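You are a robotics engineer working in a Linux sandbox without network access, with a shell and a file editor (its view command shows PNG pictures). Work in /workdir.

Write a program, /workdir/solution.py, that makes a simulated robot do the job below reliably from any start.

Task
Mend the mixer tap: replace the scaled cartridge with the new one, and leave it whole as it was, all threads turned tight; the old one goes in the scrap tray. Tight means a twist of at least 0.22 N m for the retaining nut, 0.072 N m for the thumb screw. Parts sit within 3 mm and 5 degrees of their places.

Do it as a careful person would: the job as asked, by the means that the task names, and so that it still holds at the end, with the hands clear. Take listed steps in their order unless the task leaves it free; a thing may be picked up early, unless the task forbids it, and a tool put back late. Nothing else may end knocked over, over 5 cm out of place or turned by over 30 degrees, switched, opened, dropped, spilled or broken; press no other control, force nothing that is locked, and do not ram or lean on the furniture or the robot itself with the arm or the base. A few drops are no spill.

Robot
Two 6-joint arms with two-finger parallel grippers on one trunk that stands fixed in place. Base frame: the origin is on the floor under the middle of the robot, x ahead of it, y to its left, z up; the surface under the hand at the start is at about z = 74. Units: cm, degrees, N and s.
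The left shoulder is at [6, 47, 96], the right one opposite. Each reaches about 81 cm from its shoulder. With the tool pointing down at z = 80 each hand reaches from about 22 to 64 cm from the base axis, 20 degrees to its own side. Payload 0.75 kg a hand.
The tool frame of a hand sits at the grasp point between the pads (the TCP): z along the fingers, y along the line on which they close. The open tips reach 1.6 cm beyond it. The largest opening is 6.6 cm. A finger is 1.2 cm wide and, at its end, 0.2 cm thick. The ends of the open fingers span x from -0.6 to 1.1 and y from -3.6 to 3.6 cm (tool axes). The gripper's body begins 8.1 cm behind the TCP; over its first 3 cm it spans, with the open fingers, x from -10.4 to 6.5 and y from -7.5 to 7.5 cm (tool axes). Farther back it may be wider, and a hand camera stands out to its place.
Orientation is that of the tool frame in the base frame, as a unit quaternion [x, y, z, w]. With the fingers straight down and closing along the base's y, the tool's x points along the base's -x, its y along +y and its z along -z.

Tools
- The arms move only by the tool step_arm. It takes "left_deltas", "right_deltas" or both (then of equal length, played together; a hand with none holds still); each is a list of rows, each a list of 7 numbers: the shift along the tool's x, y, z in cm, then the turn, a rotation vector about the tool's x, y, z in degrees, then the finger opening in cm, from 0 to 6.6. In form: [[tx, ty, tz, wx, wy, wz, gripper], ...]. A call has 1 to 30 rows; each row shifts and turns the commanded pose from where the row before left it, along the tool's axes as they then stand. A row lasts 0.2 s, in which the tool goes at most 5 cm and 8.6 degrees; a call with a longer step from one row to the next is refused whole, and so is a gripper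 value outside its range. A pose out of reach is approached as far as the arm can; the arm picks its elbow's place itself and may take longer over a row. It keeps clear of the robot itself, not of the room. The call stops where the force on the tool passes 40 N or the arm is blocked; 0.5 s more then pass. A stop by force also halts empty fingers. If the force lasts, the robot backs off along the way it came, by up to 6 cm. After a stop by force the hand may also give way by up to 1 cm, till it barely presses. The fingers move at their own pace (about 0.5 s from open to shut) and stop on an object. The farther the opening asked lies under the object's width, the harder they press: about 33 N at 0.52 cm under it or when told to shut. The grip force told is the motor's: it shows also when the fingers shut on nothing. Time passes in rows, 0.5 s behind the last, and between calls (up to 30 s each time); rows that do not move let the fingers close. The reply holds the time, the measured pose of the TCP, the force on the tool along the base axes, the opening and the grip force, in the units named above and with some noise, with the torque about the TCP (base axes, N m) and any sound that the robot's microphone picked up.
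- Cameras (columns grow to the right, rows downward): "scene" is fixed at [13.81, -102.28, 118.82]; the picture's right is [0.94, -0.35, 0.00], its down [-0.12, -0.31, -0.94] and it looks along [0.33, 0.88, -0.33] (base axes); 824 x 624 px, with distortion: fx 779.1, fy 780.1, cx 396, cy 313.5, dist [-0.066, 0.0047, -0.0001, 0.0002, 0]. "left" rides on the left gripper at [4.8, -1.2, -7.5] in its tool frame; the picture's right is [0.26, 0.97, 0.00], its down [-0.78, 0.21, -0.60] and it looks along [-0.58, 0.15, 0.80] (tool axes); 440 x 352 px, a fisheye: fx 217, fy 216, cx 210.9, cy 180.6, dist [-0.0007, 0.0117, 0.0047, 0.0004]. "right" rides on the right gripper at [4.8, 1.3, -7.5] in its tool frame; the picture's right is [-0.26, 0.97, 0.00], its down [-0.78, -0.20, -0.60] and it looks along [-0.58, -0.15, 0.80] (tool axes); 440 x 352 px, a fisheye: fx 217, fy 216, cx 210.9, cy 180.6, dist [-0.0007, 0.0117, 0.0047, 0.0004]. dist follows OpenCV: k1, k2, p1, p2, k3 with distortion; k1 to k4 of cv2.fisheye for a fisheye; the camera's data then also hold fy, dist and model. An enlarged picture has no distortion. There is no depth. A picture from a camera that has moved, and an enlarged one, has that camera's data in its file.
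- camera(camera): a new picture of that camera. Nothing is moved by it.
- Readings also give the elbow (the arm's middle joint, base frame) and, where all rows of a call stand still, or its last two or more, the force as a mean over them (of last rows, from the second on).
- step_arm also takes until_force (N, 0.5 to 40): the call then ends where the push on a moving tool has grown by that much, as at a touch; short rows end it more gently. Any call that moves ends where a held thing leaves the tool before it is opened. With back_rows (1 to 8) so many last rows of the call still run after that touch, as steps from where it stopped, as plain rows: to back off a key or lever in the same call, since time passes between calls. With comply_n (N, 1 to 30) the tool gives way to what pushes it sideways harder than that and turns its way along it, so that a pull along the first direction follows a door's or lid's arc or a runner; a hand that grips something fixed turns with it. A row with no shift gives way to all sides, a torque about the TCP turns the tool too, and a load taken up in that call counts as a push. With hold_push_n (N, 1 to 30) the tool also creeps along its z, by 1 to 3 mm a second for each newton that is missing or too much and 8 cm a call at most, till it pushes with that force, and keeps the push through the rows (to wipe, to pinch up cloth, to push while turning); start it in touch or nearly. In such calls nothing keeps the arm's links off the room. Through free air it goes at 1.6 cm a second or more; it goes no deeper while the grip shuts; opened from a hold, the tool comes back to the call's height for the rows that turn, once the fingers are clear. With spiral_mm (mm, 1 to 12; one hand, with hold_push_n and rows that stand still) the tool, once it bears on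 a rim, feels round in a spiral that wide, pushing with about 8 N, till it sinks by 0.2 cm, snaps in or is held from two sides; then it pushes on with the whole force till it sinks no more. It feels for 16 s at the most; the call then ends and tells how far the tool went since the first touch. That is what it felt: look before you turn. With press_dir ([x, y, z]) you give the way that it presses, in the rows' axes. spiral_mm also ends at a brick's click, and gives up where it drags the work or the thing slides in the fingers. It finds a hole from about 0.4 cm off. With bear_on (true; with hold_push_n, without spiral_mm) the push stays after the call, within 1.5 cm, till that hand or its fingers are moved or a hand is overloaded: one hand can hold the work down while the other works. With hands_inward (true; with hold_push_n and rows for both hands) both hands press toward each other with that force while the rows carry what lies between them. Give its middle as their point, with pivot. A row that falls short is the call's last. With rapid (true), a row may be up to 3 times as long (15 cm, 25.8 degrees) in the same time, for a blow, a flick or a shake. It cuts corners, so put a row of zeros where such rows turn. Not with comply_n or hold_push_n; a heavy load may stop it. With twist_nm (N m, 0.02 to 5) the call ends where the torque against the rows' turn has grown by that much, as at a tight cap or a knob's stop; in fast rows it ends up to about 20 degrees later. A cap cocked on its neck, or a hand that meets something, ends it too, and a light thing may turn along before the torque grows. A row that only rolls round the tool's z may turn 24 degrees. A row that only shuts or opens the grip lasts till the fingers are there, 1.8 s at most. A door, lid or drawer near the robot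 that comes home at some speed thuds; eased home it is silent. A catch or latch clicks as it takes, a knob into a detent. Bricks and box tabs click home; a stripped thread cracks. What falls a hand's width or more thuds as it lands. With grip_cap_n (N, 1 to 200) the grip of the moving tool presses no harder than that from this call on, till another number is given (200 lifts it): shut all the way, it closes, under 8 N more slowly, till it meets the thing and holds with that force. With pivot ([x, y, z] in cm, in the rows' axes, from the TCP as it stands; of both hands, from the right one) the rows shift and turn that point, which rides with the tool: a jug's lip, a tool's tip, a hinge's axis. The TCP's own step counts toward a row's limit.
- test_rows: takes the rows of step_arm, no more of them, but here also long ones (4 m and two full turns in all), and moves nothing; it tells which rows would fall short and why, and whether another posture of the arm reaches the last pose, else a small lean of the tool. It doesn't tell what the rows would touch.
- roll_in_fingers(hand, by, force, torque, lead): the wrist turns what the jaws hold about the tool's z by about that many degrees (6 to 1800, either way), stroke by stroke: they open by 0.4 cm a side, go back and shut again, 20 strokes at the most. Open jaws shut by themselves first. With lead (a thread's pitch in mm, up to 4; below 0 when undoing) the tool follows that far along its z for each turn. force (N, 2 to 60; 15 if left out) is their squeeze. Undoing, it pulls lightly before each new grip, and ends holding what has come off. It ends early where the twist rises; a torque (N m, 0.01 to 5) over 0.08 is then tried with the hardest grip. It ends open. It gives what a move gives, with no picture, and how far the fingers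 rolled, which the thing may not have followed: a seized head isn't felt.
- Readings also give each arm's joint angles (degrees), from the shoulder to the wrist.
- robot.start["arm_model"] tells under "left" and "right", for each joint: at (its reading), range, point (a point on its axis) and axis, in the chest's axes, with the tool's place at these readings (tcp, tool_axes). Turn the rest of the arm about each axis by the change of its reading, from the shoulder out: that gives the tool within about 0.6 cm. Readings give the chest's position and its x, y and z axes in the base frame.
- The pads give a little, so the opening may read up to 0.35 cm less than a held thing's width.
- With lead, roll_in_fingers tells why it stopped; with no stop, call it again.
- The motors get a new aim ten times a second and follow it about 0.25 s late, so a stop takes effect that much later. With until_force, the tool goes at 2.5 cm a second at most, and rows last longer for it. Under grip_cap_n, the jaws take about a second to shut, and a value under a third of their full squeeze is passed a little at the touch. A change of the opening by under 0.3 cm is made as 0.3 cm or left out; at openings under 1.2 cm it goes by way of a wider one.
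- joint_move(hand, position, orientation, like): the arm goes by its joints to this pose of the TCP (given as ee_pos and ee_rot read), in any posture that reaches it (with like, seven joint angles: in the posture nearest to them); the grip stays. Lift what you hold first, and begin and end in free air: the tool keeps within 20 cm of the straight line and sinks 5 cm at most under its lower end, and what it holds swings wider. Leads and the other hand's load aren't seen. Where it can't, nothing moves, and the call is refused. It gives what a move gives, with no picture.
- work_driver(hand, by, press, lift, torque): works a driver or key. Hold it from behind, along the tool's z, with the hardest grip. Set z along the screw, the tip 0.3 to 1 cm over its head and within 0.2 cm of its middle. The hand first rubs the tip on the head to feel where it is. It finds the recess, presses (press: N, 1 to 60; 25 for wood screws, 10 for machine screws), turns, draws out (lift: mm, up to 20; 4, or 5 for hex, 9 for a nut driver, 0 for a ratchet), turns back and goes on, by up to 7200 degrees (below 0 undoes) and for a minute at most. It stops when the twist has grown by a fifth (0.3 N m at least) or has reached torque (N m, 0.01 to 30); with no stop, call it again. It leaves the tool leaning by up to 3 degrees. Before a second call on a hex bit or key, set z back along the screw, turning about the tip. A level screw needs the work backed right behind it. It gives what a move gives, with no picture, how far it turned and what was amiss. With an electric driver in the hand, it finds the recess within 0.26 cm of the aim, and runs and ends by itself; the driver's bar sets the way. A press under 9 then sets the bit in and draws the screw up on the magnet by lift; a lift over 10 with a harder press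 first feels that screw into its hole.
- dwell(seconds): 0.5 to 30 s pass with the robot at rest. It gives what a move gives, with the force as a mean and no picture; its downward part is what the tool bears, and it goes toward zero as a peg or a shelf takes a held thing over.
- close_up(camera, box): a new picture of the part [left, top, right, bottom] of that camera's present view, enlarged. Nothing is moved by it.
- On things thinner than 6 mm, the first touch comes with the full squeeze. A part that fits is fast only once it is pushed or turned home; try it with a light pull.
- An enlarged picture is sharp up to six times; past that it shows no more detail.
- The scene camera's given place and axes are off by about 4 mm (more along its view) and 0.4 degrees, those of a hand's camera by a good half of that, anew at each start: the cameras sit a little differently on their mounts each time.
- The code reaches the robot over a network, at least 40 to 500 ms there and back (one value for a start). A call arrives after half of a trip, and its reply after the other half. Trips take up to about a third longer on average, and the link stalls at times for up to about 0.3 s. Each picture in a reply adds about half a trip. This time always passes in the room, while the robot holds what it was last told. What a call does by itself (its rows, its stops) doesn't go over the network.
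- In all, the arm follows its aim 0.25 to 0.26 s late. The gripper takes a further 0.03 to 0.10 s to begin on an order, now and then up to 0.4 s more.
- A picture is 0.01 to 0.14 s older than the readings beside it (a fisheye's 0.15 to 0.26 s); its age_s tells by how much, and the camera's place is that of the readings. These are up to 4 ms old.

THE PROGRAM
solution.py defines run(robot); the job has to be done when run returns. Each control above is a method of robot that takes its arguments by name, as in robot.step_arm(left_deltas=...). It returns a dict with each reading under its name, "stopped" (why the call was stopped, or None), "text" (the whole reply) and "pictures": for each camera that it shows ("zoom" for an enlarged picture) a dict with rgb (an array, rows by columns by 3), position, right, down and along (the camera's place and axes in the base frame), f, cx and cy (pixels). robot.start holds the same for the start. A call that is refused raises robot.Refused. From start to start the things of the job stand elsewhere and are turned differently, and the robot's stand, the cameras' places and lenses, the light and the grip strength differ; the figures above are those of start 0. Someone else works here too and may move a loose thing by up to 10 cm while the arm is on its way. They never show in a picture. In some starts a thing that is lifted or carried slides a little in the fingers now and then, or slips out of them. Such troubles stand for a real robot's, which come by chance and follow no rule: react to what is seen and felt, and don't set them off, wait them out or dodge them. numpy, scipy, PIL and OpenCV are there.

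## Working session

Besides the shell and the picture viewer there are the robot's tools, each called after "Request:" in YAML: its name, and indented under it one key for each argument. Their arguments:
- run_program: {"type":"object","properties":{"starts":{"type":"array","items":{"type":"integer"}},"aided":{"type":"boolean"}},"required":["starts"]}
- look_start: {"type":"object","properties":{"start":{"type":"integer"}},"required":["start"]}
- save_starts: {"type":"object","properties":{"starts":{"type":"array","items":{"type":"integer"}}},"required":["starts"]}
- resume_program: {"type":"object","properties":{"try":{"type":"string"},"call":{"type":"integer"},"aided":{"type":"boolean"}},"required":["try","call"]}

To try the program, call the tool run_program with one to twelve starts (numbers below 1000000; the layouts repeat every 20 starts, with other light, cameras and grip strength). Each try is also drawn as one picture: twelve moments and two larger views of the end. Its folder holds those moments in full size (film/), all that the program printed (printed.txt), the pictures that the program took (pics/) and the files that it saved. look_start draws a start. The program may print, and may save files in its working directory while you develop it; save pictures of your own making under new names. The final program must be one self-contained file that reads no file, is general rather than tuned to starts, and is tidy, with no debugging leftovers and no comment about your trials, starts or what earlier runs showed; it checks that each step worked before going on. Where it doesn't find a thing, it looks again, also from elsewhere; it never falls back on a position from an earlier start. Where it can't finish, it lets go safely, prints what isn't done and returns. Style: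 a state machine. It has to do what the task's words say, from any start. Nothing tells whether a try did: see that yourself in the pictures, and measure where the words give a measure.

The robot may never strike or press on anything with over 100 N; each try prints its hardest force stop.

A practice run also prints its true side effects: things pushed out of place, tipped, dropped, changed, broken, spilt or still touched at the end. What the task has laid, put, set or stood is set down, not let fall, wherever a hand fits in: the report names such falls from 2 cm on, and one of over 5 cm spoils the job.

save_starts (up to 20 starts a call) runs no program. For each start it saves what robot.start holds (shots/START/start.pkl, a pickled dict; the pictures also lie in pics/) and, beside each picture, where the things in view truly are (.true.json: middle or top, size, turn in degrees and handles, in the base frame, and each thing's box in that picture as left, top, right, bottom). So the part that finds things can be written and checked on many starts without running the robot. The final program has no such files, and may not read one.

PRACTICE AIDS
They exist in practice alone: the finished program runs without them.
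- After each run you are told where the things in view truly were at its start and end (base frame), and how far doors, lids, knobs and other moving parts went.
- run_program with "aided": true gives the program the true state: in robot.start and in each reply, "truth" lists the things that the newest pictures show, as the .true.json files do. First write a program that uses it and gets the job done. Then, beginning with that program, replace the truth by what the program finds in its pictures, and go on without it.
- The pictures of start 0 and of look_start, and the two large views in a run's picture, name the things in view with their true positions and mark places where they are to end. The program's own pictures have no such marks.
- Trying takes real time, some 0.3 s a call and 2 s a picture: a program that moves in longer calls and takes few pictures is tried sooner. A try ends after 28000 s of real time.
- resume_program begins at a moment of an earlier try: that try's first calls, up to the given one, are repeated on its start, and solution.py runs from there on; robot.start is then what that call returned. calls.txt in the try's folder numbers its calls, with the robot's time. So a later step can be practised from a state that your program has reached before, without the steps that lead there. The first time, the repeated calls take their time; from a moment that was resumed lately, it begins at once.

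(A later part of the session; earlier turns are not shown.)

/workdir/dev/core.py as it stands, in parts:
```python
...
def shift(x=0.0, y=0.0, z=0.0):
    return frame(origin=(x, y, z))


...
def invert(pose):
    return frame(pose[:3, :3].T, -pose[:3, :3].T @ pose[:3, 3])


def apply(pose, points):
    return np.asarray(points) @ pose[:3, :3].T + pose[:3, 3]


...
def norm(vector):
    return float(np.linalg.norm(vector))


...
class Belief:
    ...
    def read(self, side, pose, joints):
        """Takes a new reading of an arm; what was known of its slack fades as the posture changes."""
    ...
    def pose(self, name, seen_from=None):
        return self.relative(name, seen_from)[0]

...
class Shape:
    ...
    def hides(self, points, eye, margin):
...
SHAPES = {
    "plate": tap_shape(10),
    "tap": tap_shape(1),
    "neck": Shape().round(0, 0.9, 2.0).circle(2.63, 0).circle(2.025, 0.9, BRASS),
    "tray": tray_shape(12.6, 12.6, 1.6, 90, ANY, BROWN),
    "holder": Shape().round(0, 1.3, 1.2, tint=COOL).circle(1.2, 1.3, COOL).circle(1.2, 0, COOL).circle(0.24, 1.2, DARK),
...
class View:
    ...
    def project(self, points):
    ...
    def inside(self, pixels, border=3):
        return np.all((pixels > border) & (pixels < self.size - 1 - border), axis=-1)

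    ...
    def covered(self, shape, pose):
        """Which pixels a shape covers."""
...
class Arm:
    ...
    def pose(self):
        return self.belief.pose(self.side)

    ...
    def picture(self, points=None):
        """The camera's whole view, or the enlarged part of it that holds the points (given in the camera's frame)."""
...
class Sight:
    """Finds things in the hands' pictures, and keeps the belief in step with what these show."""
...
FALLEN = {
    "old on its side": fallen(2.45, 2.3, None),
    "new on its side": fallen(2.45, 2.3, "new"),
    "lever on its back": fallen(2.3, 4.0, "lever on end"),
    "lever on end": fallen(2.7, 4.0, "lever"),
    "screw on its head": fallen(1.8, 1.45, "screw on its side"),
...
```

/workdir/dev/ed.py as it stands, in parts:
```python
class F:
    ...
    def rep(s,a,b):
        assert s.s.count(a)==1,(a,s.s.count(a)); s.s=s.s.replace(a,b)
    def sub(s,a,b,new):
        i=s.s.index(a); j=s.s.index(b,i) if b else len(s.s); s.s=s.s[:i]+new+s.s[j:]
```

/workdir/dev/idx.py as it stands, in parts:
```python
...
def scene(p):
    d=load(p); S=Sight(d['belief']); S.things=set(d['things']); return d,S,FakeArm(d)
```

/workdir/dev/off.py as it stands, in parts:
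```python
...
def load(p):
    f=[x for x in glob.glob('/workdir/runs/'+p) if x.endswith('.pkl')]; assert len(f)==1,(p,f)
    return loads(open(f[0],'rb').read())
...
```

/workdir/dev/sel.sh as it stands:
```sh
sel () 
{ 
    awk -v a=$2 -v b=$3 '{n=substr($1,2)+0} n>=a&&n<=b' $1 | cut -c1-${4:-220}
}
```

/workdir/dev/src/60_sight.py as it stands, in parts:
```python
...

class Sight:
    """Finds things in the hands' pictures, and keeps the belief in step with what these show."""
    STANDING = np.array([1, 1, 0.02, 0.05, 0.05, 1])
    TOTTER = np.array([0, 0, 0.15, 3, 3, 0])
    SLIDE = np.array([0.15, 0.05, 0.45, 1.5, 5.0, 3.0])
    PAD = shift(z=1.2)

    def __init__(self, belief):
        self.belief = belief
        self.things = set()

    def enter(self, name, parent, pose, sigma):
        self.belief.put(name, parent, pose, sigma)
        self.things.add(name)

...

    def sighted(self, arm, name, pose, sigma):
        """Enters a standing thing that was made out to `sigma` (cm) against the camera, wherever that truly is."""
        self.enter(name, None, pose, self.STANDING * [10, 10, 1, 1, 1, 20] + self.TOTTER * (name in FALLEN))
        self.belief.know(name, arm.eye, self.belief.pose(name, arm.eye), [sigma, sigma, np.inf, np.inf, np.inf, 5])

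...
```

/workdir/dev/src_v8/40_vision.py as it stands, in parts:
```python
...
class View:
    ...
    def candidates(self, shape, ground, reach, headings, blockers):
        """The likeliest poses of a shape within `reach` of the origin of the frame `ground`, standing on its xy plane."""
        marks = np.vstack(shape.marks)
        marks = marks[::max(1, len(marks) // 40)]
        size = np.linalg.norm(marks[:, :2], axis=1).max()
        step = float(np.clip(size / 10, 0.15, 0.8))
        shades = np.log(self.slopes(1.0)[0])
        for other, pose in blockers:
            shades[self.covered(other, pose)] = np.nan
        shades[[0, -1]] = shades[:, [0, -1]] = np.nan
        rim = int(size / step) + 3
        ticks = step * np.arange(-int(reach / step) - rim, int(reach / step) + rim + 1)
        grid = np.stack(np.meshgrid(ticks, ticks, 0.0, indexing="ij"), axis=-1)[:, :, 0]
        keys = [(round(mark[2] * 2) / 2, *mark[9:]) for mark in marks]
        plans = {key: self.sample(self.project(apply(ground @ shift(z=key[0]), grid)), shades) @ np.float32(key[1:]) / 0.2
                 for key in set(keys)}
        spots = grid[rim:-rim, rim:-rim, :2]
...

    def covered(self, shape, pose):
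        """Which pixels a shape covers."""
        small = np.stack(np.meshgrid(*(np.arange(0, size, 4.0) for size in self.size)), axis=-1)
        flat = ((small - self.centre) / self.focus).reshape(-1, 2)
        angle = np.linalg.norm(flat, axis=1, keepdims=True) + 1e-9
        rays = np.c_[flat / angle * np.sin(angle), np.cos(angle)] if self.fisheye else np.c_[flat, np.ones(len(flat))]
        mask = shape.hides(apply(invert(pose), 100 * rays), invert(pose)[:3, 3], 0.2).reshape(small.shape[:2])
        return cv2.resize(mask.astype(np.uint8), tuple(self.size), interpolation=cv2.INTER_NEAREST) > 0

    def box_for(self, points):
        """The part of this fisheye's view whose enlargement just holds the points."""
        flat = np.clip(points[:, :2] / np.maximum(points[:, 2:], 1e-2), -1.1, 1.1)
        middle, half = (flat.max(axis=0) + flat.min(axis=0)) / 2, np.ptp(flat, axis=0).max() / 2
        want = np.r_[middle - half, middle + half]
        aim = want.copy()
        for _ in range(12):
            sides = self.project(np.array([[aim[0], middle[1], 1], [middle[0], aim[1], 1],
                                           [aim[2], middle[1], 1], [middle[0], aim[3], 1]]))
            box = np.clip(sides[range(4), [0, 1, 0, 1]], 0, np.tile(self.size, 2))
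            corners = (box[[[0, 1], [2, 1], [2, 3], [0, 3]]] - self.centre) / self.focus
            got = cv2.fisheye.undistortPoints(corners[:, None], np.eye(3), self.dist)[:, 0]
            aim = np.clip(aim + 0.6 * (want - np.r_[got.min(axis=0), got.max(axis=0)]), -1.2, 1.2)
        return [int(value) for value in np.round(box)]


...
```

```bash
cd /workdir/dev; . ./sel.sh; sel ../runs/030_start66/log.txt 140 340 240 | grep -v "fit .* FAIL" | head -150
```

```text
[140 218s]   creep 0.5 15 -> True p[38.61 -9.74 91.67] F[ 7.6  7.6 -2.3] Tz -0.02 q6 98.9 w 4.0 31.0  
[142 220s]    fit lever OK n 134 share 0.59 0.69 sur 1.2 [-0.02  0.17 -0.2   1.8   0.87  0.62]
[142 220s]    truth lever [36.5, -8.4, 93.4] [91.8, 95.0] yaw -142.0 tilt 2 | belief [38.58 -9.96 91.8 ] yaw -140 tilt 2.2
[142 220s]   lift right lever 2.5 -> [-0.13  0.03  2.17] [ 0.03 -0.02 -1.  ]
[142 220s] == STATE resume ['old', 'nut', 'dome'] 118 MB 16:32:42
[142 220s] == STATE put_aside ['old', 'nut', 'dome'] 118 MB 16:32:42
[144 225s] ** DROP ('lever', 'put_aside', 'travel', 1, 0.5) p[ 39.35 -32.68  95.55] F[ 4.6  2.  -0.8] Tz -0.01 q6 101.0 w 0.0 24.3 dropped on purpose 
[144 225s] !! SETBACK the lever left the fingers | truth {'mixer body': ([37.5, -9.4, 80.7], -142.0, 0), 'new cartridge': ([44.4, -52.3, 77.7], -107.0, 0), 'mixer lever': ([38.6, -23.8, 75.3], -159.0, 16), 'dome shroud': ([38.7, -10.9, 87.8
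[144 225s] == STATE recover ['old', 'nut', 'dome'] 118 MB 16:32:47
[147 228s]   creep 0.6 10 -> True p[ 39.38 -32.72  96.15] F[6.8 2.5 0.7] Tz 0.01 q6 100.9 w 1.59 0.1  
[149 231s] == STATE resume ['old', 'nut', 'dome'] 118 MB 16:32:53
[149 231s] == STATE retrieve ['old', 'nut', 'dome'] 118 MB 16:32:53
[150 232s] find_seated lever tap 15.2
[151 234s] hunt right lever on its back lever on end lever
[153 239s]    fit lever on its back OK n 30 share 0.59 0.90 sur 5.3 [-0.02 -3.14  0.2   6.59  1.89  0.86]
[153 239s]    fit lever OK n 124 share 0.46 0.51 sur 1.8 [ 0.04 -0.24 -0.2   0.13 -0.09  4.06]
[153 239s] identify right lever on its back
[155 250s]    fit lever on end OK n 155 share 0.59 0.59 sur 3.6 [ 1.66  0.07  0.13  5.8   0.13 -5.27]
[155 250s]   identify right lever on its back -> lever on end [ 38.37 -21.46  74.47] -69.17237166810608 {'centre': [38.6, -23.8, 75.3], 'yaw': -159.0, 'tilt': 16}
[156 254s] == STATE resume ['old', 'nut', 'dome'] 118 MB 16:33:37
[156 254s] == STATE stand_up ['old', 'nut', 'dome'] 118 MB 16:33:37
[156 254s] approach right lever on end -159.17
[156 254s]   choose_grip right lever on end -159.17 -> (np.float64(-159.17237166810608), 0) wt 162 room 1.0
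[159 263s]    truth lever on end [38.6, -23.8, 75.3] [72.4, 78.2] yaw -159.0 tilt 16 | belief [ 38.37 -21.46  74.47] yaw -69 tilt 5.6
[159 263s] !! SETBACK the lever on end is not where it was | truth {'mixer body': ([37.5, -9.4, 80.7], -142.0, 0), 'new cartridge': ([44.4, -52.3, 77.7], -107.0, 0), 'mixer lever': ([38.6, -23.8, 75.3], -159.0, 16), 'dome shroud': ([38.7, -
[159 263s] == STATE recover ['old', 'nut', 'dome'] 118 MB 16:33:46
[164 268s]   creep 0.6 10 -> True p[ 38.4  -21.67  81.36] F[ 5.8  4.7 -3.3] Tz -0.02 q6 -163.4 w 6.6 0.1  
[166 272s] == STATE resume ['old', 'nut', 'dome'] 118 MB 16:33:54
[166 272s] == STATE retrieve ['old', 'nut', 'dome'] 118 MB 16:33:54
[167 273s] find_seated lever tap 15.2
[168 274s] find_tray
[168 274s] hunt right tray
[171 283s]    fit tray OK n 148 share 1.00 sur 1.2 [ 0.3   0.38 -0.34  0.16 -0.39  4.69]
[171 283s]    fit tray OK n 116 share 0.60 0.59 sur 1.8 [ 0.37 -0.26  0.05 -3.12  3.19  3.23]
[172 283s]    fit holder OK n 72 share 0.69 0.68 sur 1.4 [-0.23  0.4   0.01 -0.02 -0.    0.85]
[172 283s]    fit cover OK n 70 share 0.66 0.64 sur 0.8 [-0.04  0.02  0.11 -0.13  0.   -0.01]
[172 283s]    fit cover OK n 70 share 0.67 0.69 sur 5.9 [ 1.26  3.29  0.05  0.01  0.   -0.  ]
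[172 283s]    fit cover OK n 70 share 0.69 0.69 sur 5.3 [ 0.36  3.15  0.05  0.01 -0.   -0.  ]
[172 283s]    fit cover OK n 70 share 0.70 0.70 sur 5.3 [ 1.86  2.55  0.04  0.01  0.01 -0.  ]
[172 283s]    fit lever on end OK n 139 share 0.53 0.53 sur 1.8 [-0.2  -0.1   0.03  0.23  0.01  8.68]
[172 283s] identify right lever on end
[174 296s]    fit lever on end OK n 118 share 0.50 0.58 sur 4.1 [  0.52   0.08   0.09   5.49 -10.97  -4.51]
[174 296s]    fit lever on end OK n 116 share 0.55 0.59 sur 3.2 [ -0.61   0.07   0.21   2.03   5.95 -12.15]
[174 296s]   identify right lever on end -> lever on end [ 45.24 -50.3   74.49] 131.88251529961946 {'centre': [38.6, -23.8, 75.3], 'yaw': -159.0, 'tilt': 16}
[175 302s] == STATE resume ['old', 'nut', 'dome'] 119 MB 16:34:38
[175 302s] == STATE retrieve ['old', 'nut', 'dome'] 119 MB 16:34:38
[177 305s] find_tray
[177 305s] hunt right tray
[179 308s]    fit tray OK n 142 share 0.99 sur 1.0 [ 0.09  0.14 -0.36  0.25 -0.49  4.31]
[179 308s]    fit tray OK n 113 share 0.61 0.61 sur 2.3 [ 0.91 -0.37 -0.08 -3.47  2.81  2.72]
[180 308s]    fit holder OK n 72 share 0.65 0.65 sur 1.4 [-0.23  0.4   0.01 -0.02 -0.01  0.85]
[180 308s]    fit cover OK n 69 share 0.62 0.64 sur 0.7 [-0.04  0.02  0.08 -0.13  0.01 -0.  ]
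[180 308s]    fit cover OK n 70 share 0.60 0.66 sur 5.2 [ 1.19  3.25  0.04  0.   -0.   -0.  ]
[180 308s]    fit cover OK n 70 share 0.67 0.66 sur 5.2 [ 0.29  3.1   0.04  0.   -0.01  0.  ]
[180 308s]    fit cover OK n 70 share 0.66 0.66 sur 5.5 [ 1.94  2.65  0.04  0.   -0.   -0.  ]
[180 308s]    fit lever on end OK n 142 share 0.52 0.54 sur 1.8 [-0.18 -0.1  -0.02  0.22  0.07  8.6 ]
[180 308s]    fit lever on end OK n 74 share 0.43 0.55 sur 5.0 [ -1.45  -1.97   0.04   6.96   4.2  -12.4 ]
[180 308s]    fit new OK n 191 share 0.50 0.57 sur 4.9 [ 0.56  3.03  0.04  0.05 -0.07 10.02]
[180 308s] hunt right new on its side new
[188 342s]    fit new OK n 206 share 0.81 0.80 sur 3.6 [ 1.22  1.47  0.14 -0.03  0.52 -1.19]
[188 342s] identify right new
[194 358s]    fit new OK n 181 share 0.64 0.64 sur 3.5 [ 1.77 -0.69  0.03 -0.01 -0.02  6.81]
[194 358s]   identify right new -> new [ 45.33 -51.07  74.4 ] -129.0393099469626 {'centre': [44.4, -52.3, 77.7], 'yaw': -107.0, 'tilt': 0}
[195 363s] == STATE resume ['old', 'nut', 'dome'] 122 MB 16:36:07
[195 363s] == STATE stand_up ['old', 'nut', 'dome'] 122 MB 16:36:07
[195 363s] approach right lever on end -136.51
[195 363s]   choose_grip right lever on end -136.51 -> (np.float64(-136.51229499201935), 48) wt -131 room 0.4
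[197 368s]    truth lever on end [38.6, -23.8, 75.3] [72.4, 78.2] yaw -159.0 tilt 16 | belief [ 44.71 -51.28  74.39] yaw -47 tilt 0.2
[197 368s] !! SETBACK the lever on end is not where it was | truth {'mixer body': ([37.5, -9.4, 80.7], -142.0, 0), 'new cartridge': ([44.4, -52.3, 77.7], -107.0, 0), 'mixer lever': ([38.6, -23.8, 75.3], -159.0, 16), 'dome shroud': ([38.7, -
[197 368s] == STATE recover ['old', 'nut', 'dome'] 122 MB 16:36:13
[203 375s]   creep 0.6 10 -> True p[ 45.31 -50.74  81.3 ] F[ 8.   0.6 -4.1] Tz 0.01 q6 151.5 w 6.6 0.1  
[205 379s] == STATE resume ['old', 'nut', 'dome'] 122 MB 16:36:20
[205 379s] == STATE retrieve ['old', 'nut', 'dome'] 122 MB 16:36:20
[206 380s] find_seated lever tap 15.2
[207 381s] find_tray
[207 381s] hunt right tray
[210 390s]    fit tray OK n 141 share 0.98 sur 1.0 [ 0.07  0.14 -0.39  0.07 -0.3   4.37]
[210 390s]    fit tray OK n 112 share 0.58 0.58 sur 2.1 [ 0.86 -0.4  -0.09 -3.43  2.27  2.8 ]
[211 390s]    fit holder OK n 72 share 0.72 0.71 sur 1.4 [-0.27  0.38  0.01 -0.01  0.03  0.87]
[211 390s]    fit cover OK n 69 share 0.64 0.64 sur 0.6 [-0.07  0.03  0.07 -0.14  0.02 -0.  ]
[211 390s]    fit cover OK n 70 share 0.64 0.63 sur 4.6 [ 0.99  2.56  0.08 -0.01  0.   -0.  ]
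[211 390s]    fit cover OK n 70 share 0.61 0.61 sur 5.2 [ 0.31  3.11  0.02 -0.   -0.01  0.  ]
[211 390s]    fit cover OK n 70 share 0.63 0.61 sur 5.2 [ 1.81  2.51  0.02 -0.   -0.    0.  ]
[211 390s]    fit lever on end OK n 138 share 0.54 0.55 sur 1.8 [-0.27 -0.1  -0.01  0.59  1.28  7.89]
[211 390s]    fit new OK n 193 share 0.58 0.59 sur 5.2 [ 3.    0.48  0.04  0.01 -0.05 -5.96]
[211 390s] identify right lever on end
[213 405s]    fit lever on end OK n 113 share 0.55 0.55 sur 2.5 [-0.02  0.3  -0.06  3.74 -6.41 -1.45]
[213 405s]    fit lever on end OK n 124 share 0.51 0.47 sur 3.7 [0.11 0.18 0.42 3.58 9.38 2.83]
[213 405s]    fit lever on end OK n 113 share 0.53 0.51 sur 3.6 [ 1.55  0.27 -0.04  4.15 -6.4  -1.86]
[213 405s]   identify right lever on end -> lever on end [ 45.23 -51.33  74.37] -67.86578791410425 {'centre': [38.6, -23.8, 75.3], 'yaw': -159.0, 'tilt': 16}
[214 414s] == STATE resume ['old', 'nut', 'dome'] 122 MB 16:37:03
[214 414s] == STATE retrieve ['old', 'nut', 'dome'] 122 MB 16:37:03
[216 416s] find_tray
[216 416s] hunt right tray
[218 420s]    fit tray OK n 143 share 0.96 sur 0.9 [ 0.08  0.12 -0.4   0.06 -0.41  4.3 ]
[218 420s]    fit tray OK n 112 share 0.56 0.57 sur 2.3 [ 0.89 -0.42 -0.1  -3.73  2.44  2.64]
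[219 420s]    fit holder OK n 72 share 0.68 0.68 sur 1.5 [-0.28  0.38  0.01 -0.02  0.    0.89]
[219 420s]    fit cover OK n 69 share 0.64 0.64 sur 0.7 [-0.06  0.02  0.09 -0.12  0.01 -0.  ]
[219 420s]    fit cover OK n 70 share 0.64 0.64 sur 4.6 [ 0.94  2.58  0.05 -0.01  0.   -0.  ]
[219 420s]    fit cover OK n 70 share 0.66 0.64 sur 4.1 [ 0.03  2.45  0.04 -0.01  0.   -0.  ]
[219 420s]    fit cover OK n 70 share 0.66 0.67 sur 5.1 [ 1.77  2.48  0.02 -0.01  0.01  0.  ]
[219 420s]    fit lever on end OK n 143 share 0.51 0.52 sur 1.9 [-0.23 -0.11 -0.02  0.25  0.27  8.99]
[219 420s]    fit new OK n 320 share 0.59 0.62 sur 1.8 [ 0.06  0.08 -0.01  0.08 -0.04 10.15]
[219 420s]    fit new OK n 320 share 0.65 0.65 sur 2.3 [-0.24  1.28  0.    0.06 -0.03  2.66]
[219 420s]    fit new OK n 311 share 0.88 0.88 sur 4.0 [ 1.13  2.08  0.04  0.06  0.04 -0.31]
[219 420s]    fit new OK n 301 share 0.70 0.70 sur 3.9 [ 2.17  0.69 -0.02 -0.05 -0.03  4.43]
[219 420s] identify right new
[221 435s]    fit new OK n 334 share 0.66 0.66 sur 2.7 [-0.04 -0.    0.05 -0.04  0.16 12.77]
[221 435s]    fit new OK n 334 share 0.57 0.66 sur 4.0 [ 1.6  -1.46  0.05 -0.04  0.17 13.11]
[221 435s]    fit new OK n 332 share 0.84 0.84 sur 4.8 [ 2.24 -1.25  0.09 -0.11  0.04 -9.83]
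[221 435s]    fit new OK n 334 share 0.59 0.59 sur 3.8 [-0.71 -2.18  0.02 -0.06 -0.   -0.69]
[221 435s]   identify right new -> new [ 45.46 -50.97  74.4 ] 74.4453423198744 {'centre': [44.4, -52.3, 77.7], 'yaw': -107.0, 'tilt': 0}
[222 441s] == STATE resume ['old', 'nut', 'dome'] 122 MB 16:37:36
[222 441s] == STATE retrieve ['old', 'nut', 'dome'] 122 MB 16:37:36
[223 442s] find_seated lever tap 15.2
[224 443s] find_tray
[224 443s] hunt right tray
[226 447s]    fit tray OK n 140 share 0.99 sur 0.9 [ 0.03  0.13 -0.44 -0.05 -0.36  4.3 ]
[226 447s]    fit tray OK n 112 share 0.59 0.59 sur 2.3 [ 0.87 -0.41 -0.09 -4.01  2.89  2.82]
[227 447s]    fit holder OK n 72 share 0.69 0.71 sur 1.4 [-0.29  0.35  0.01 -0.03  0.01  0.86]
[227 447s]    fit cover OK n 69 share 0.65 0.65 sur 0.7 [-0.04  0.02  0.09 -0.13  0.01 -0.01]
[227 447s]    fit cover OK n 70 share 0.66 0.64 sur 4.6 [ 0.98  2.55  0.05 -0.02  0.01 -0.  ]
[227 447s]    fit cover OK n 70 share 0.66 0.64 sur 5.1 [ 0.33  3.05  0.03 -0.01 -0.    0.  ]
[227 447s]    fit cover OK n 70 share 0.63 0.63 sur 5.5 [ 1.98  2.61  0.04 -0.    0.    0.  ]
[227 447s]    fit new OK n 320 share 0.59 0.57 sur 1.6 [ 0.06  0.07 -0.02  0.06  0.01  7.56]
[227 447s]    fit new OK n 321 share 0.63 0.63 sur 2.3 [-0.24  1.27 -0.01  0.04 -0.    3.4 ]
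[227 447s]    fit new OK n 302 share 0.68 0.68 sur 3.9 [ 2.16  0.69 -0.02  0.03 -0.03  3.65]
[227 447s]    fit new OK n 310 share 0.87 0.87 sur 4.0 [ 1.13  2.07  0.03  0.04  0.04 -0.43]
[227 447s] hunt right lever on its back lever on end lever
[239 499s]    fit lever on end OK n 147 share 0.56 0.57 sur 0.5 [-0.12 -0.13 -0.01 -0.54 -0.12  1.8 ]
[239 499s] identify right lever on end
[245 524s] !! SETBACK the lever was not made out | truth {'mixer body': ([37.5, -9.4, 80.7], -142.0, 0), 'new cartridge': ([44.4, -52.3, 77.7], -107.0, 0), 'mixer lever': ([38.6, -23.8, 75.3], -159.0, 16), 'dome shroud': ([38.7, -10.9, 87.8
[245 524s] == STATE recover ['old', 'nut', 'dome'] 122 MB 16:39:13
[249 531s]   creep 0.6 10 -> True p[ 49.5  -30.13  89.37] F[ 6.7  3.5 -2.6] Tz 0.04 q6 96.5 w 6.6 0.0  
[251 534s] == STATE resume ['old', 'nut', 'dome'] 122 MB 16:39:19
[251 534s] == STATE retrieve ['old', 'nut', 'dome'] 122 MB 16:39:20
[252 535s] find_seated lever tap 15.2
[253 536s] hunt right lever on its back lever on end lever
[255 541s]    fit lever on its back OK n 63 share 0.73 0.72 sur 1.3 [-0.24 -0.6   0.    0.48 -2.19 -1.73]
[255 541s]    fit lever on its back OK n 73 share 0.71 0.73 sur 2.5 [ 0.16 -1.02  0.02 -3.71 -2.19 -5.64]
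[255 541s]    fit lever on end OK n 108 share 0.53 0.43 sur 1.3 [ 0.25 -0.23 -0.02 -3.17  1.54 -1.  ]
[255 541s]    fit lever on end OK n 156 share 0.61 0.61 sur 1.6 [ 0.89 -0.27  0.01  1.66 -0.01  0.29]
[255 541s]    fit lever on end OK n 136 share 0.55 0.56 sur 1.0 [-0.33 -0.28  0.    1.5  -1.69  0.11]
[255 541s]    fit lever OK n 44 share 0.57 0.57 sur 0.9 [ 0.43 -0.27 -0.    0.    0.02  0.12]
[255 541s] identify right lever on its back
[257 551s]    fit lever on end OK n 153 share 0.71 0.69 sur 2.5 [-1.1  -0.22 -0.07 -3.01 -1.65  5.36]
[257 551s]    fit lever on end OK n 153 share 0.71 0.69 sur 3.3 [ 1.79 -0.15 -0.04 -3.04 -0.99  5.34]
[257 551s]    fit lever on end OK n 92 share 0.55 0.57 sur 5.4 [ -1.84   0.66  -0.21   5.32   4.   -17.88]
[257 551s]    fit lever on end OK n 154 share 0.55 0.26 sur 3.5 [0.91 0.37 0.05 9.39 0.87 0.84]
[257 551s]   identify right lever on its back -> lever on end [ 63.15 -25.44  73.96] -3.19409304460761 {'centre': [38.6, -23.8, 75.3], 'yaw': -159.0, 'tilt': 16}
```

```bash
cd /workdir/dev; cat devlib.py | head -80; ls ../runs/030_start61 | tr '\n' ' '; python3 - <<'E'
import json,glob
for s in range(0,20,2):
    f=sorted(glob.glob(f'/workdir/shots/{s}/pics/*scene.json')+glob.glob(f'/workdir/shots/{s}/*scene.json'))
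    if f:
        d=json.load(open(f[0])); print(s,{k:d[k] for k in d if k in('position','along','f')})
E
```

```text
import pickle, base64, zlib, io, sys, time, copy
np.set_printoptions(precision=2, suppress=True, linewidth=200)
class Link:
    """counts calls and logs them"""
    def __init__(s, robot, n=0):
        s.robot, s.n, s.start, s.Refused, s.t = robot, n, robot.start, robot.Refused, 0
        s.truth = {}; s.last = {}; s.logf = open('calls_log.txt', 'w'); s.pic=None
        s.note(robot.start)
    def note(s, r):
        s.fresh = {t['name']: t for t in r.get('truth', []) or []}; s.truth.update(s.fresh)
        s.last.update({k: v for k, v in r.items() if k != 'pictures'})
        s.t = r.get('time_s', s.t)
        if r.get('pictures'): s.pic=list(r['pictures'].values())[0]
    def __getattr__(s, name):
        if name.startswith('__'): raise AttributeError(name)
        def f(**k):
            s.n += 1
            r = getattr(s.robot, name)(**k); s.note(r)
            kk = {a: (len(b), np.round(np.sum(b, 0)[:6], 2).tolist(), b[-1][6]) if a.endswith('deltas') else b for a, b in k.items()}
            h = 'left' if 'left_deltas' in k or k.get('hand') == 'left' else 'right'
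            extra = [l for l in r['text'].split('\n') if not l.startswith(('left_', 'right_', 'time_s', 'chest', 'right j', 'left j', 'truth'))] if name not in ('camera', 'close_up') else ''
            print(s.n, s.t, name, kk, '->', *[r.get(h + x) for x in ('_ee_pos', '_force', '_ft_torque', '_width', '_grasp_force') if h + x in r], extra or '', file=s.logf, flush=True)
            return r
        return f
class _P(pickle.Pickler):
    def persistent_id(s, o):
        if isinstance(o, Link): return 'link'
        if isinstance(o, type) and globals().get(o.__name__) is o: return 'cls:' + o.__name__
def dumps(o):
    b = io.BytesIO(); _P(b).dump(o); return zlib.compress(b.getvalue())
def loads(b, link=None):
    class U(pickle.Unpickler):
        def persistent_load(s, i): return link if i == 'link' else globals()[i[4:]]
    return U(io.BytesIO(zlib.decompress(b))).load()
def _view_get(s): return {k: v for k, v in s.__dict__.items() if k not in ('log', 'light', 'blurred')}
def _view_set(s, d): s.__dict__.update(d); s.light = s.rgb.astype(np.float32) + 12; s.blurred = {}
View.__getstate__, View.__setstate__ = _view_get, _view_set
def overlay(view, fits, k=2):
    im = cv2.resize(view.rgb[:, :, ::-1], None, fx=k, fy=k, interpolation=cv2.INTER_CUBIC)
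    def dot(u, c, r=14):
        if np.abs(u).max() < 3000: cv2.circle(im, tuple(((u + .5) * k * 16 - 8).astype(int).tolist()), r, c, -1, cv2.LINE_AA, 4)
    for f in fits:
        if not f.count: continue
        at = f.trace()[0]
        for i, u in enumerate(at): dot(u, (0, 255, 0) if len(f.good) == len(at) and f.good[i] else (255, 0, 255) if len(f.good) == len(at) else (255, 255, 0), 14)
    return im
000_tray.jpg 003.pkl 003_plate.jpg 005.pkl 005_tap.jpg 006.pkl 006_cover.jpg 008.pkl 008_tap.jpg 009.pkl 009_cover.jpg 012.pkl 012_tap.jpg 013.pkl 013_cover.jpg 015.pkl 015_tap.jpg 016.pkl 016_cover.jpg 018.pkl 018_scrap.jpg 021.pkl 021_tray.jpg 022.pkl 022_holder.jpg 024.pkl 024_tap.jpg 025.pkl 025_cover.jpg 036.pkl 036_cover.jpg 038.pkl 038_cover.jpg 039.pkl 039_tray.jpg 041.pkl 041_cover.jpg 050.pkl 050_cover.jpg 052.pkl 052_tap.jpg 053.pkl 053_screw.jpg 061.pkl 061_tap.jpg 071.pkl 071_tap.jpg 079.pkl 079_tap.jpg 087.pkl 087_tap.jpg 096.pkl 096_screw.jpg 107.pkl 107_screw aslant.jpg 109.pkl 111.pkl 113.pkl 113_screw on its head.jpg 115.pkl 115_screw on its side.jpg 117.pkl 119.pkl 119_screw on its side.jpg 121.pkl 123.pkl 125.pkl 136.pkl 136_screw on its head.jpg 138.pkl 140.pkl 142.pkl 142_screw on its head.jpg 144.pkl 146.pkl 148.pkl 158.pkl 158_screw on its head.jpg 160.pkl 162.pkl 164.pkl 164_screw on its head.jpg 166.pkl 168.pkl 170.pkl 170_screw aslant.jpg 181.pkl 181_screw on its head.jpg 183.pkl 185.pkl 187.pkl 187_screw on its side.jpg 189.pkl 191.pkl 193.pkl 203.pkl 205.pkl 205_screw on its side.jpg 207.pkl 207_screw on its side.jpg 209.pkl 211.pkl 211_screw on its head.jpg 213.pkl 215.pkl 217.pkl 228.pkl 228_screw on its head.jpg 230.pkl 232.pkl 234.pkl 234_screw aslant.jpg 245.pkl 245_screw on its head.jpg 247.pkl 249.pkl 251.pkl 251_screw on its head.jpg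 253.pkl 255.pkl 257.pkl 269.pkl 269_screw on its head.jpg 271.pkl 273.pkl 275.pkl 275_screw aslant.jpg 285.pkl 285_screw on its head.jpg 287.pkl 289.pkl 291.pkl 291_screw aslant.jpg 302.pkl 302_screw on its side.jpg 304.pkl 306.pkl 308.pkl 308_screw on its head.jpg 310.pkl 312.pkl 314.pkl 325.pkl 325_screw on its head.jpg 327.pkl 329.pkl 331.pkl 342.pkl 342_screw on its head.jpg 344.pkl 346.pkl 348.pkl 348_screw on its head.jpg 350.pkl 352.pkl 354.pkl calls.txt calls_log.txt film film.png log.txt pics printed.txt solution.py state_000_survey.bin state_003_calibrate.bin state_016_survey_trays.bin state_022_resume.bin state_022_take_off.bin state_036_put_aside.bin state_036_resume.bin state_050_resume.bin state_050_take_off.bin state_096_put_aside.bin state_096_resume.bin state_098_recover.bin state_103_resume.bin state_103_retrieve.bin state_125_recover.bin state_132_resume.bin state_132_retrieve.bin state_148_recover.bin state_154_resume.bin state_154_retrieve.bin state_170_recover.bin state_177_resume.bin state_177_retrieve.bin state_193_recover.bin state_199_resume.bin state_199_retrieve.bin state_217_recover.bin state_224_resume.bin state_224_retrieve.bin state_234_recover.bin state_241_resume.bin state_241_retrieve.bin state_257_recover.bin state_265_resume.bin state_265_retrieve.bin state_275_recover.bin state_281_resume.bin state_281_retrieve.bin state_291_recover.bin state_298_resume.bin state_298_retrieve.bin state_314_recover.bin state_321_resume.bin state_321_retrieve.bin state_331_recover.bin state_338_resume.bin state_338_retrieve.bin state_354_recover.bin state_360_give_up.bin state_360_resume.bin 0 {'position': [13.81, -102.28, 118.82], 'along': [0.3331, 0.8841, -0.3278], 'f': 779.1}
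2 {'position': [-27.38, 51.11, 128.25], 'along': [0.7352, -0.5504, -0.3956], 'f': 729.0}
4 {'position': [14.01, -102.86, 128.69], 'along': [0.2461, 0.8708, -0.4255], 'f': 654.3}
6 {'position': [-5.72, -92.1, 125.45], 'along': [0.4447, 0.7984, -0.4059], 'f': 795.5}
8 {'position': [-8.1, -90.46, 125.76], 'along': [0.5153, 0.7803, -0.3542], 'f': 737.6}
10 {'position': [23.17, -95.7, 133.15], 'along': [0.185, 0.8353, -0.5178], 'f': 745.8}
12 {'position': [-14.7, -120.76, 142.7], 'along': [0.4048, 0.8196, -0.4055], 'f': 802.9}
14 {'position': [-6.21, -112.13, 139.75], 'along': [0.3322, 0.8465, -0.416], 'f': 802.9}
16 {'position': [-27.44, 56.22, 121.63], 'along': [0.6722, -0.6735, -0.3076], 'f': 765.2}
18 {'position': [11.0, 69.46, 130.77], 'along': [0.3389, -0.8089, -0.4804], 'f': 594.4}
```

```bash
cd /workdir/dev; cat > /tmp/d61.py <<'E'
exec(open('off.py').read())
import re
for n in (107,109,111,115,117,119,121,123,125):
    try: d=load(f'030_start61/{n}.pkl')
    except AssertionError: continue
    b=d['belief']; v=d['view']; t=d['truth']['thumb screw']
    class A: side=d['side']; eye=d['side']+' eye'; width=d['width']
    s=Sight(b); s.things=set(x for x in d['things'] if x.split()[0]!='screw')
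    eye=b.pose(A.eye); p=apply(invert(eye),np.array(t['centre'])); px=v.project(p).astype(int)
    cov=[nm for nm in list(s.things) if v.inside(px) and v.covered(SHAPES[nm],b.pose(nm,A.eye))[px[1],px[0]]]
    print(n,t['centre'],t['tilt'],'eye',eye[:3,3],'px',px,v.size,'covered by',cov, 'tapframe',apply(invert(b.pose('tap')),np.array(t['centre'])))
E
python3 /tmp/d61.py
```

```text
107 [45.2, -22.5, 75.4] 58 eye [ 39.04 -25.17 102.77] px [236 303] [440 440] covered by ['tap'] tapframe [7.96 5.11 1.4 ]
109 [45.2, -22.5, 75.4] 58 eye [ 36.67 -20.61 102.61] px [39 51] [440 440] covered by ['tap'] tapframe [7.96 5.11 1.4 ]
111 [45.2, -22.5, 75.4] 58 eye [ 32.7  -27.68 101.94] px [470 208] [440 440] covered by [] tapframe [7.96 5.11 1.4 ]
115 [45.2, -22.5, 75.4] 58 eye [ 41.68 -20.5  102.07] px [196 234] [440 440] covered by ['tap'] tapframe [7.97 5.12 1.4 ]
117 [45.2, -22.5, 75.4] 58 eye [ 42.03 -24.31 102.49] px [196 207] [440 440] covered by ['tap'] tapframe [7.97 5.12 1.4 ]
119 [45.2, -22.5, 75.4] 58 eye [ 44.63 -18.12 102.5 ] px [223 252] [440 440] covered by [] tapframe [7.97 5.12 1.4 ]
121 [45.2, -22.5, 75.4] 58 eye [ 45.03 -28.9  102.16] px [221 189] [440 440] covered by ['tap'] tapframe [7.97 5.12 1.4 ]
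123 [45.2, -22.5, 75.4] 58 eye [ 51.36 -26.03 102.37] px [248 210] [440 440] covered by ['tap'] tapframe [7.97 5.12 1.4 ]
125 [45.2, -22.5, 75.4] 58 eye [ 39.1  -25.02 102.11] px [196 200] [440 440] covered by ['tap'] tapframe [7.97 5.12 1.4 ]
```

```bash
cd /workdir/dev; . ./sel.sh; grep -n "\*\*" ../runs/030_start66/log.txt | cut -c1-250; sel ../runs/030_start66/log.txt 258 345 200 | grep -v " fit " | head -60
```

```text
83:[31 69s]   ** right p[38.59 -9.92 93.64] F[ 6.1  6.2 -0.3] Tz 0.0 q6 99.2 w 2.21 31.1  heard: pop
177:[144 225s] ** DROP ('lever', 'put_aside', 'travel', 1, 0.5) p[ 39.35 -32.68  95.55] F[ 4.6  2.  -0.8] Tz -0.01 q6 101.0 w 0.0 24.3 dropped on purpose 
470:[259 566s]   ** right p[ 63.49 -25.91  83.5 ] F[-2.7 -1.8 -3.5] Tz 0.03 q6 113.3 w 5.6 0.1 stopped in row 20 (right hand): the force on the tool passed its limit at 40 N (the readings are from after the stop); the commanded pose is now the measur
[258 561s] == STATE resume ['old', 'nut', 'dome'] 122 MB 16:39:52
[258 561s] == STATE stand_up ['old', 'nut', 'dome'] 122 MB 16:39:52
[258 561s] approach right lever on end -93.19
[258 561s]   choose_grip right lever on end -93.19 -> (np.float64(-93.19409304460761), 0) wt -114 room 4.0
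[259 566s]   ** right p[ 63.49 -25.91  83.5 ] F[-2.7 -1.8 -3.5] Tz 0.03 q6 113.3 w 5.6 0.1 stopped in row 20 (right hand): the force on the tool passed its limit at 40 N (the readings are from after t
[259 566s] !! SETBACK the right arm was stopped: stopped in row 20 (right hand): the force on the tool passed its limit at 40 N (the readings are from after the stop); the commanded pose is now the me
[259 566s] == STATE recover ['old', 'nut', 'dome'] 122 MB 16:39:55
[262 569s]   creep 0.6 10 -> True p[ 63.64 -25.83  84.35] F[16.9  6.8 -1.4] Tz -0.03 q6 113.5 w 6.6 0.0  
[264 572s] == STATE resume ['old', 'nut', 'dome'] 122 MB 16:39:59
[264 572s] == STATE stand_up ['old', 'nut', 'dome'] 122 MB 16:39:59
[264 572s] approach right lever on end -93.19
[264 572s]   choose_grip right lever on end -93.19 -> (np.float64(-93.19409304460761), 0) wt -114 room 4.0
[266 574s]    truth lever on end [38.6, -23.8, 75.3] [72.4, 78.2] yaw -159.0 tilt 16 | belief [ 63.15 -25.44  73.96] yaw -3 tilt 3.3
[266 574s] !! SETBACK the lever on end is not where it was | truth {'mixer body': ([37.5, -9.4, 80.7], -142.0, 0), 'new cartridge': ([44.4, -52.3, 77.7], -107.0, 0), 'mixer lever': ([38.6, -23.8, 75.3
[266 574s] == STATE recover ['old', 'nut', 'dome'] 122 MB 16:40:03
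[275 584s]   creep 0.6 10 -> True p[ 63.35 -25.61  82.18] F[18.5  7.  -2.4] Tz 0.02 q6 113.5 w 6.57 0.0  
[277 587s] == STATE resume ['old', 'nut', 'dome'] 122 MB 16:40:11
[277 587s] == STATE retrieve ['old', 'nut', 'dome'] 122 MB 16:40:11
[278 589s] find_seated lever tap 15.2
[279 590s] find_tray
[279 590s] hunt right tray
[282 596s] identify right lever on end
[284 611s]   identify right lever on end -> lever on end [ 45.31 -51.1   74.26] 137.01550370575032 {'centre': [38.6, -23.8, 75.3], 'yaw': -159.0, 'tilt': 16}
[285 619s] == STATE resume ['old', 'nut', 'dome'] 122 MB 16:40:49
[285 619s] == STATE retrieve ['old', 'nut', 'dome'] 122 MB 16:40:49
[287 621s] find_tray
[287 621s] hunt right tray
[290 624s] hunt right new on its side new
[298 658s] identify right new
[300 666s]   identify right new -> new [ 45.58 -50.83  74.4 ] 159.74137641057925 {'centre': [44.4, -52.3, 77.7], 'yaw': -107.0, 'tilt': 0}
[301 671s] == STATE resume ['old', 'nut', 'dome'] 122 MB 16:41:47
[301 671s] == STATE stand_up ['old', 'nut', 'dome'] 122 MB 16:41:47
[301 671s] approach right lever on end -136.36
[301 671s]   choose_grip right lever on end -136.36 -> (np.float64(-136.3641497009802), 48) wt -131 room 0.4
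[303 676s]    truth lever on end [38.6, -23.8, 75.3] [72.4, 78.2] yaw -159.0 tilt 16 | belief [ 44.95 -51.16  74.4 ] yaw -46 tilt 0.4
[303 676s] !! SETBACK the lever on end is not where it was | truth {'mixer body': ([37.5, -9.4, 80.7], -142.0, 0), 'new cartridge': ([44.4, -52.3, 77.7], -107.0, 0), 'mixer lever': ([38.6, -23.8, 75.3
[303 676s] == STATE recover ['old', 'nut', 'dome'] 122 MB 16:41:52
[309 683s]   creep 0.6 10 -> True p[ 45.52 -50.69  81.05] F[ 8.8  0.  -5.1] Tz 0.13 q6 151.5 w 6.57 0.0  
[311 687s] == STATE resume ['old', 'nut', 'dome'] 122 MB 16:41:58
[311 687s] == STATE retrieve ['old', 'nut', 'dome'] 122 MB 16:41:58
[312 688s] find_seated lever tap 15.2
[313 689s] find_tray
[313 689s] hunt right tray
[317 698s] hunt right lever on its back lever on end lever
[329 748s] identify right lever on end
[333 764s]   identify right lever on end -> lever [ 40.61 -25.36  74.  ] -155.32419705763024 {'centre': [38.6, -23.8, 75.3], 'yaw': -159.0, 'tilt': 16}
[334 767s] == STATE resume ['old', 'nut', 'dome'] 122 MB 16:43:26
[334 767s] == STATE take_off ['old', 'nut', 'dome'] 122 MB 16:43:26
[334 767s] STOP
[334 767s] == END 16:43:26
```

```bash
cd /workdir/dev; cp -r src src_v9; python3 - <<'E'
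from ed import F
with F('src/40_vision.py') as f:
    f.rep('''            shades[self.covered(other, pose)] = np.nan''','''            shades[self.covered(other, pose, ground @ shift(z=0.6))] = np.nan''')
    f.sub('''    def covered(self, shape, pose):''','''    def box_for''','''    def covered(self, shape, pose, ground):
        """In which pixels a shape hides the xy plane of `ground`."""
        small = np.stack(np.meshgrid(*(np.arange(0, size, 4.0) for size in self.size)), axis=-1)
        flat = ((small - self.centre) / self.focus).reshape(-1, 2)
        angle = np.linalg.norm(flat, axis=1, keepdims=True) + 1e-9
        rays = np.c_[flat / angle * np.sin(angle), np.cos(angle)] if self.fisheye else np.c_[flat, np.ones(len(flat))]
        points = rays * (ground[:3, 3] @ ground[:3, 2]) / np.minimum(rays @ ground[:3, 2:3], -0.1)
        mask = shape.hides(apply(invert(pose), points), invert(pose)[:3, 3], 0.2).reshape(small.shape[:2])
        return cv2.resize(mask.astype(np.uint8), tuple(self.size), interpolation=cv2.INTER_NEAREST) > 0

''')
with F('src/60_sight.py') as f:
    f.rep('''class Sight:
''','''class Standpoint(NamedTuple):
    """Stands in for an arm as it was when it took a picture."""
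    side: str
    eye: str
    width: float


class Sight:
''')
    f.rep('TOTTER = np.array([0, 0, 0.15, 3, 3, 0])','TOTTER = np.array([0, 0, 0.4, 6, 6, 0])')
    f.rep('''    def sighted(self, arm, name, pose, sigma):
        """Enters a standing thing that was made out to `sigma` (cm) against the camera, wherever that truly is."""
        self.enter(name, None, pose, self.STANDING * [10, 10, 1, 1, 1, 20] + self.TOTTER * (name in FALLEN))
''','''    def sighted(self, arm, name, pose, sigma, totter=0):
        """Enters a standing thing that was made out to `sigma` (cm) against the camera, wherever that truly is."""
        self.enter(name, None, pose, self.STANDING * [10, 10, 1, 1, 1, 20] + totter)
''')
    s=f.s if hasattr(f,'s') else None
E
cat ed.py; tail -12 src/60_sight.py; grep -n "def box_for" -B4 src/40_vision.py
```

```text
class F:
    def __init__(s,p): s.p='/workdir/dev/'+p; s.s=open(s.p).read()
    def __enter__(s): return s
    def __exit__(s,t,*a):
        if t is None: open(s.p,'w').write(s.s)
    def rep(s,a,b):
        assert s.s.count(a)==1,(a,s.s.count(a)); s.s=s.s.replace(a,b)
    def sub(s,a,b,new):
        i=s.s.index(a); j=s.s.index(b,i) if b else len(s.s); s.s=s.s[:i]+new+s.s[j:]
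            self.belief.loosen(name, [0.05, 0.05, 0, 0, 0, 6])
            return self.fit(arm, view, name)
        view = self.enlarge(arm, name)
        return self.best([partial(trial, angle) for angle in range(0, SHAPES[name].period, 15)], 0.55)

    def search(self, arm, view, ground, reach, *names):
        """Finds a standing thing anew, as whichever of the named shapes fits best."""
        def trial(name, pose):
            self.sighted(arm, name, pose, 0.6)
            return self.fit(arm, view, name, 0.5)
        return self.best([partial(trial, name, pose) for name in names
                          for pose in self.candidates(arm, view, name, ground, reach)], 0.5)
91-        points = rays * (ground[:3, 3] @ ground[:3, 2]) / np.minimum(rays @ ground[:3, 2:3], -0.1)
92-        mask = shape.hides(apply(invert(pose), points), invert(pose)[:3, 3], 0.2).reshape(small.shape[:2])
93-        return cv2.resize(mask.astype(np.uint8), tuple(self.size), interpolation=cv2.INTER_NEAREST) > 0
94-
95:    def box_for(self, points):
```

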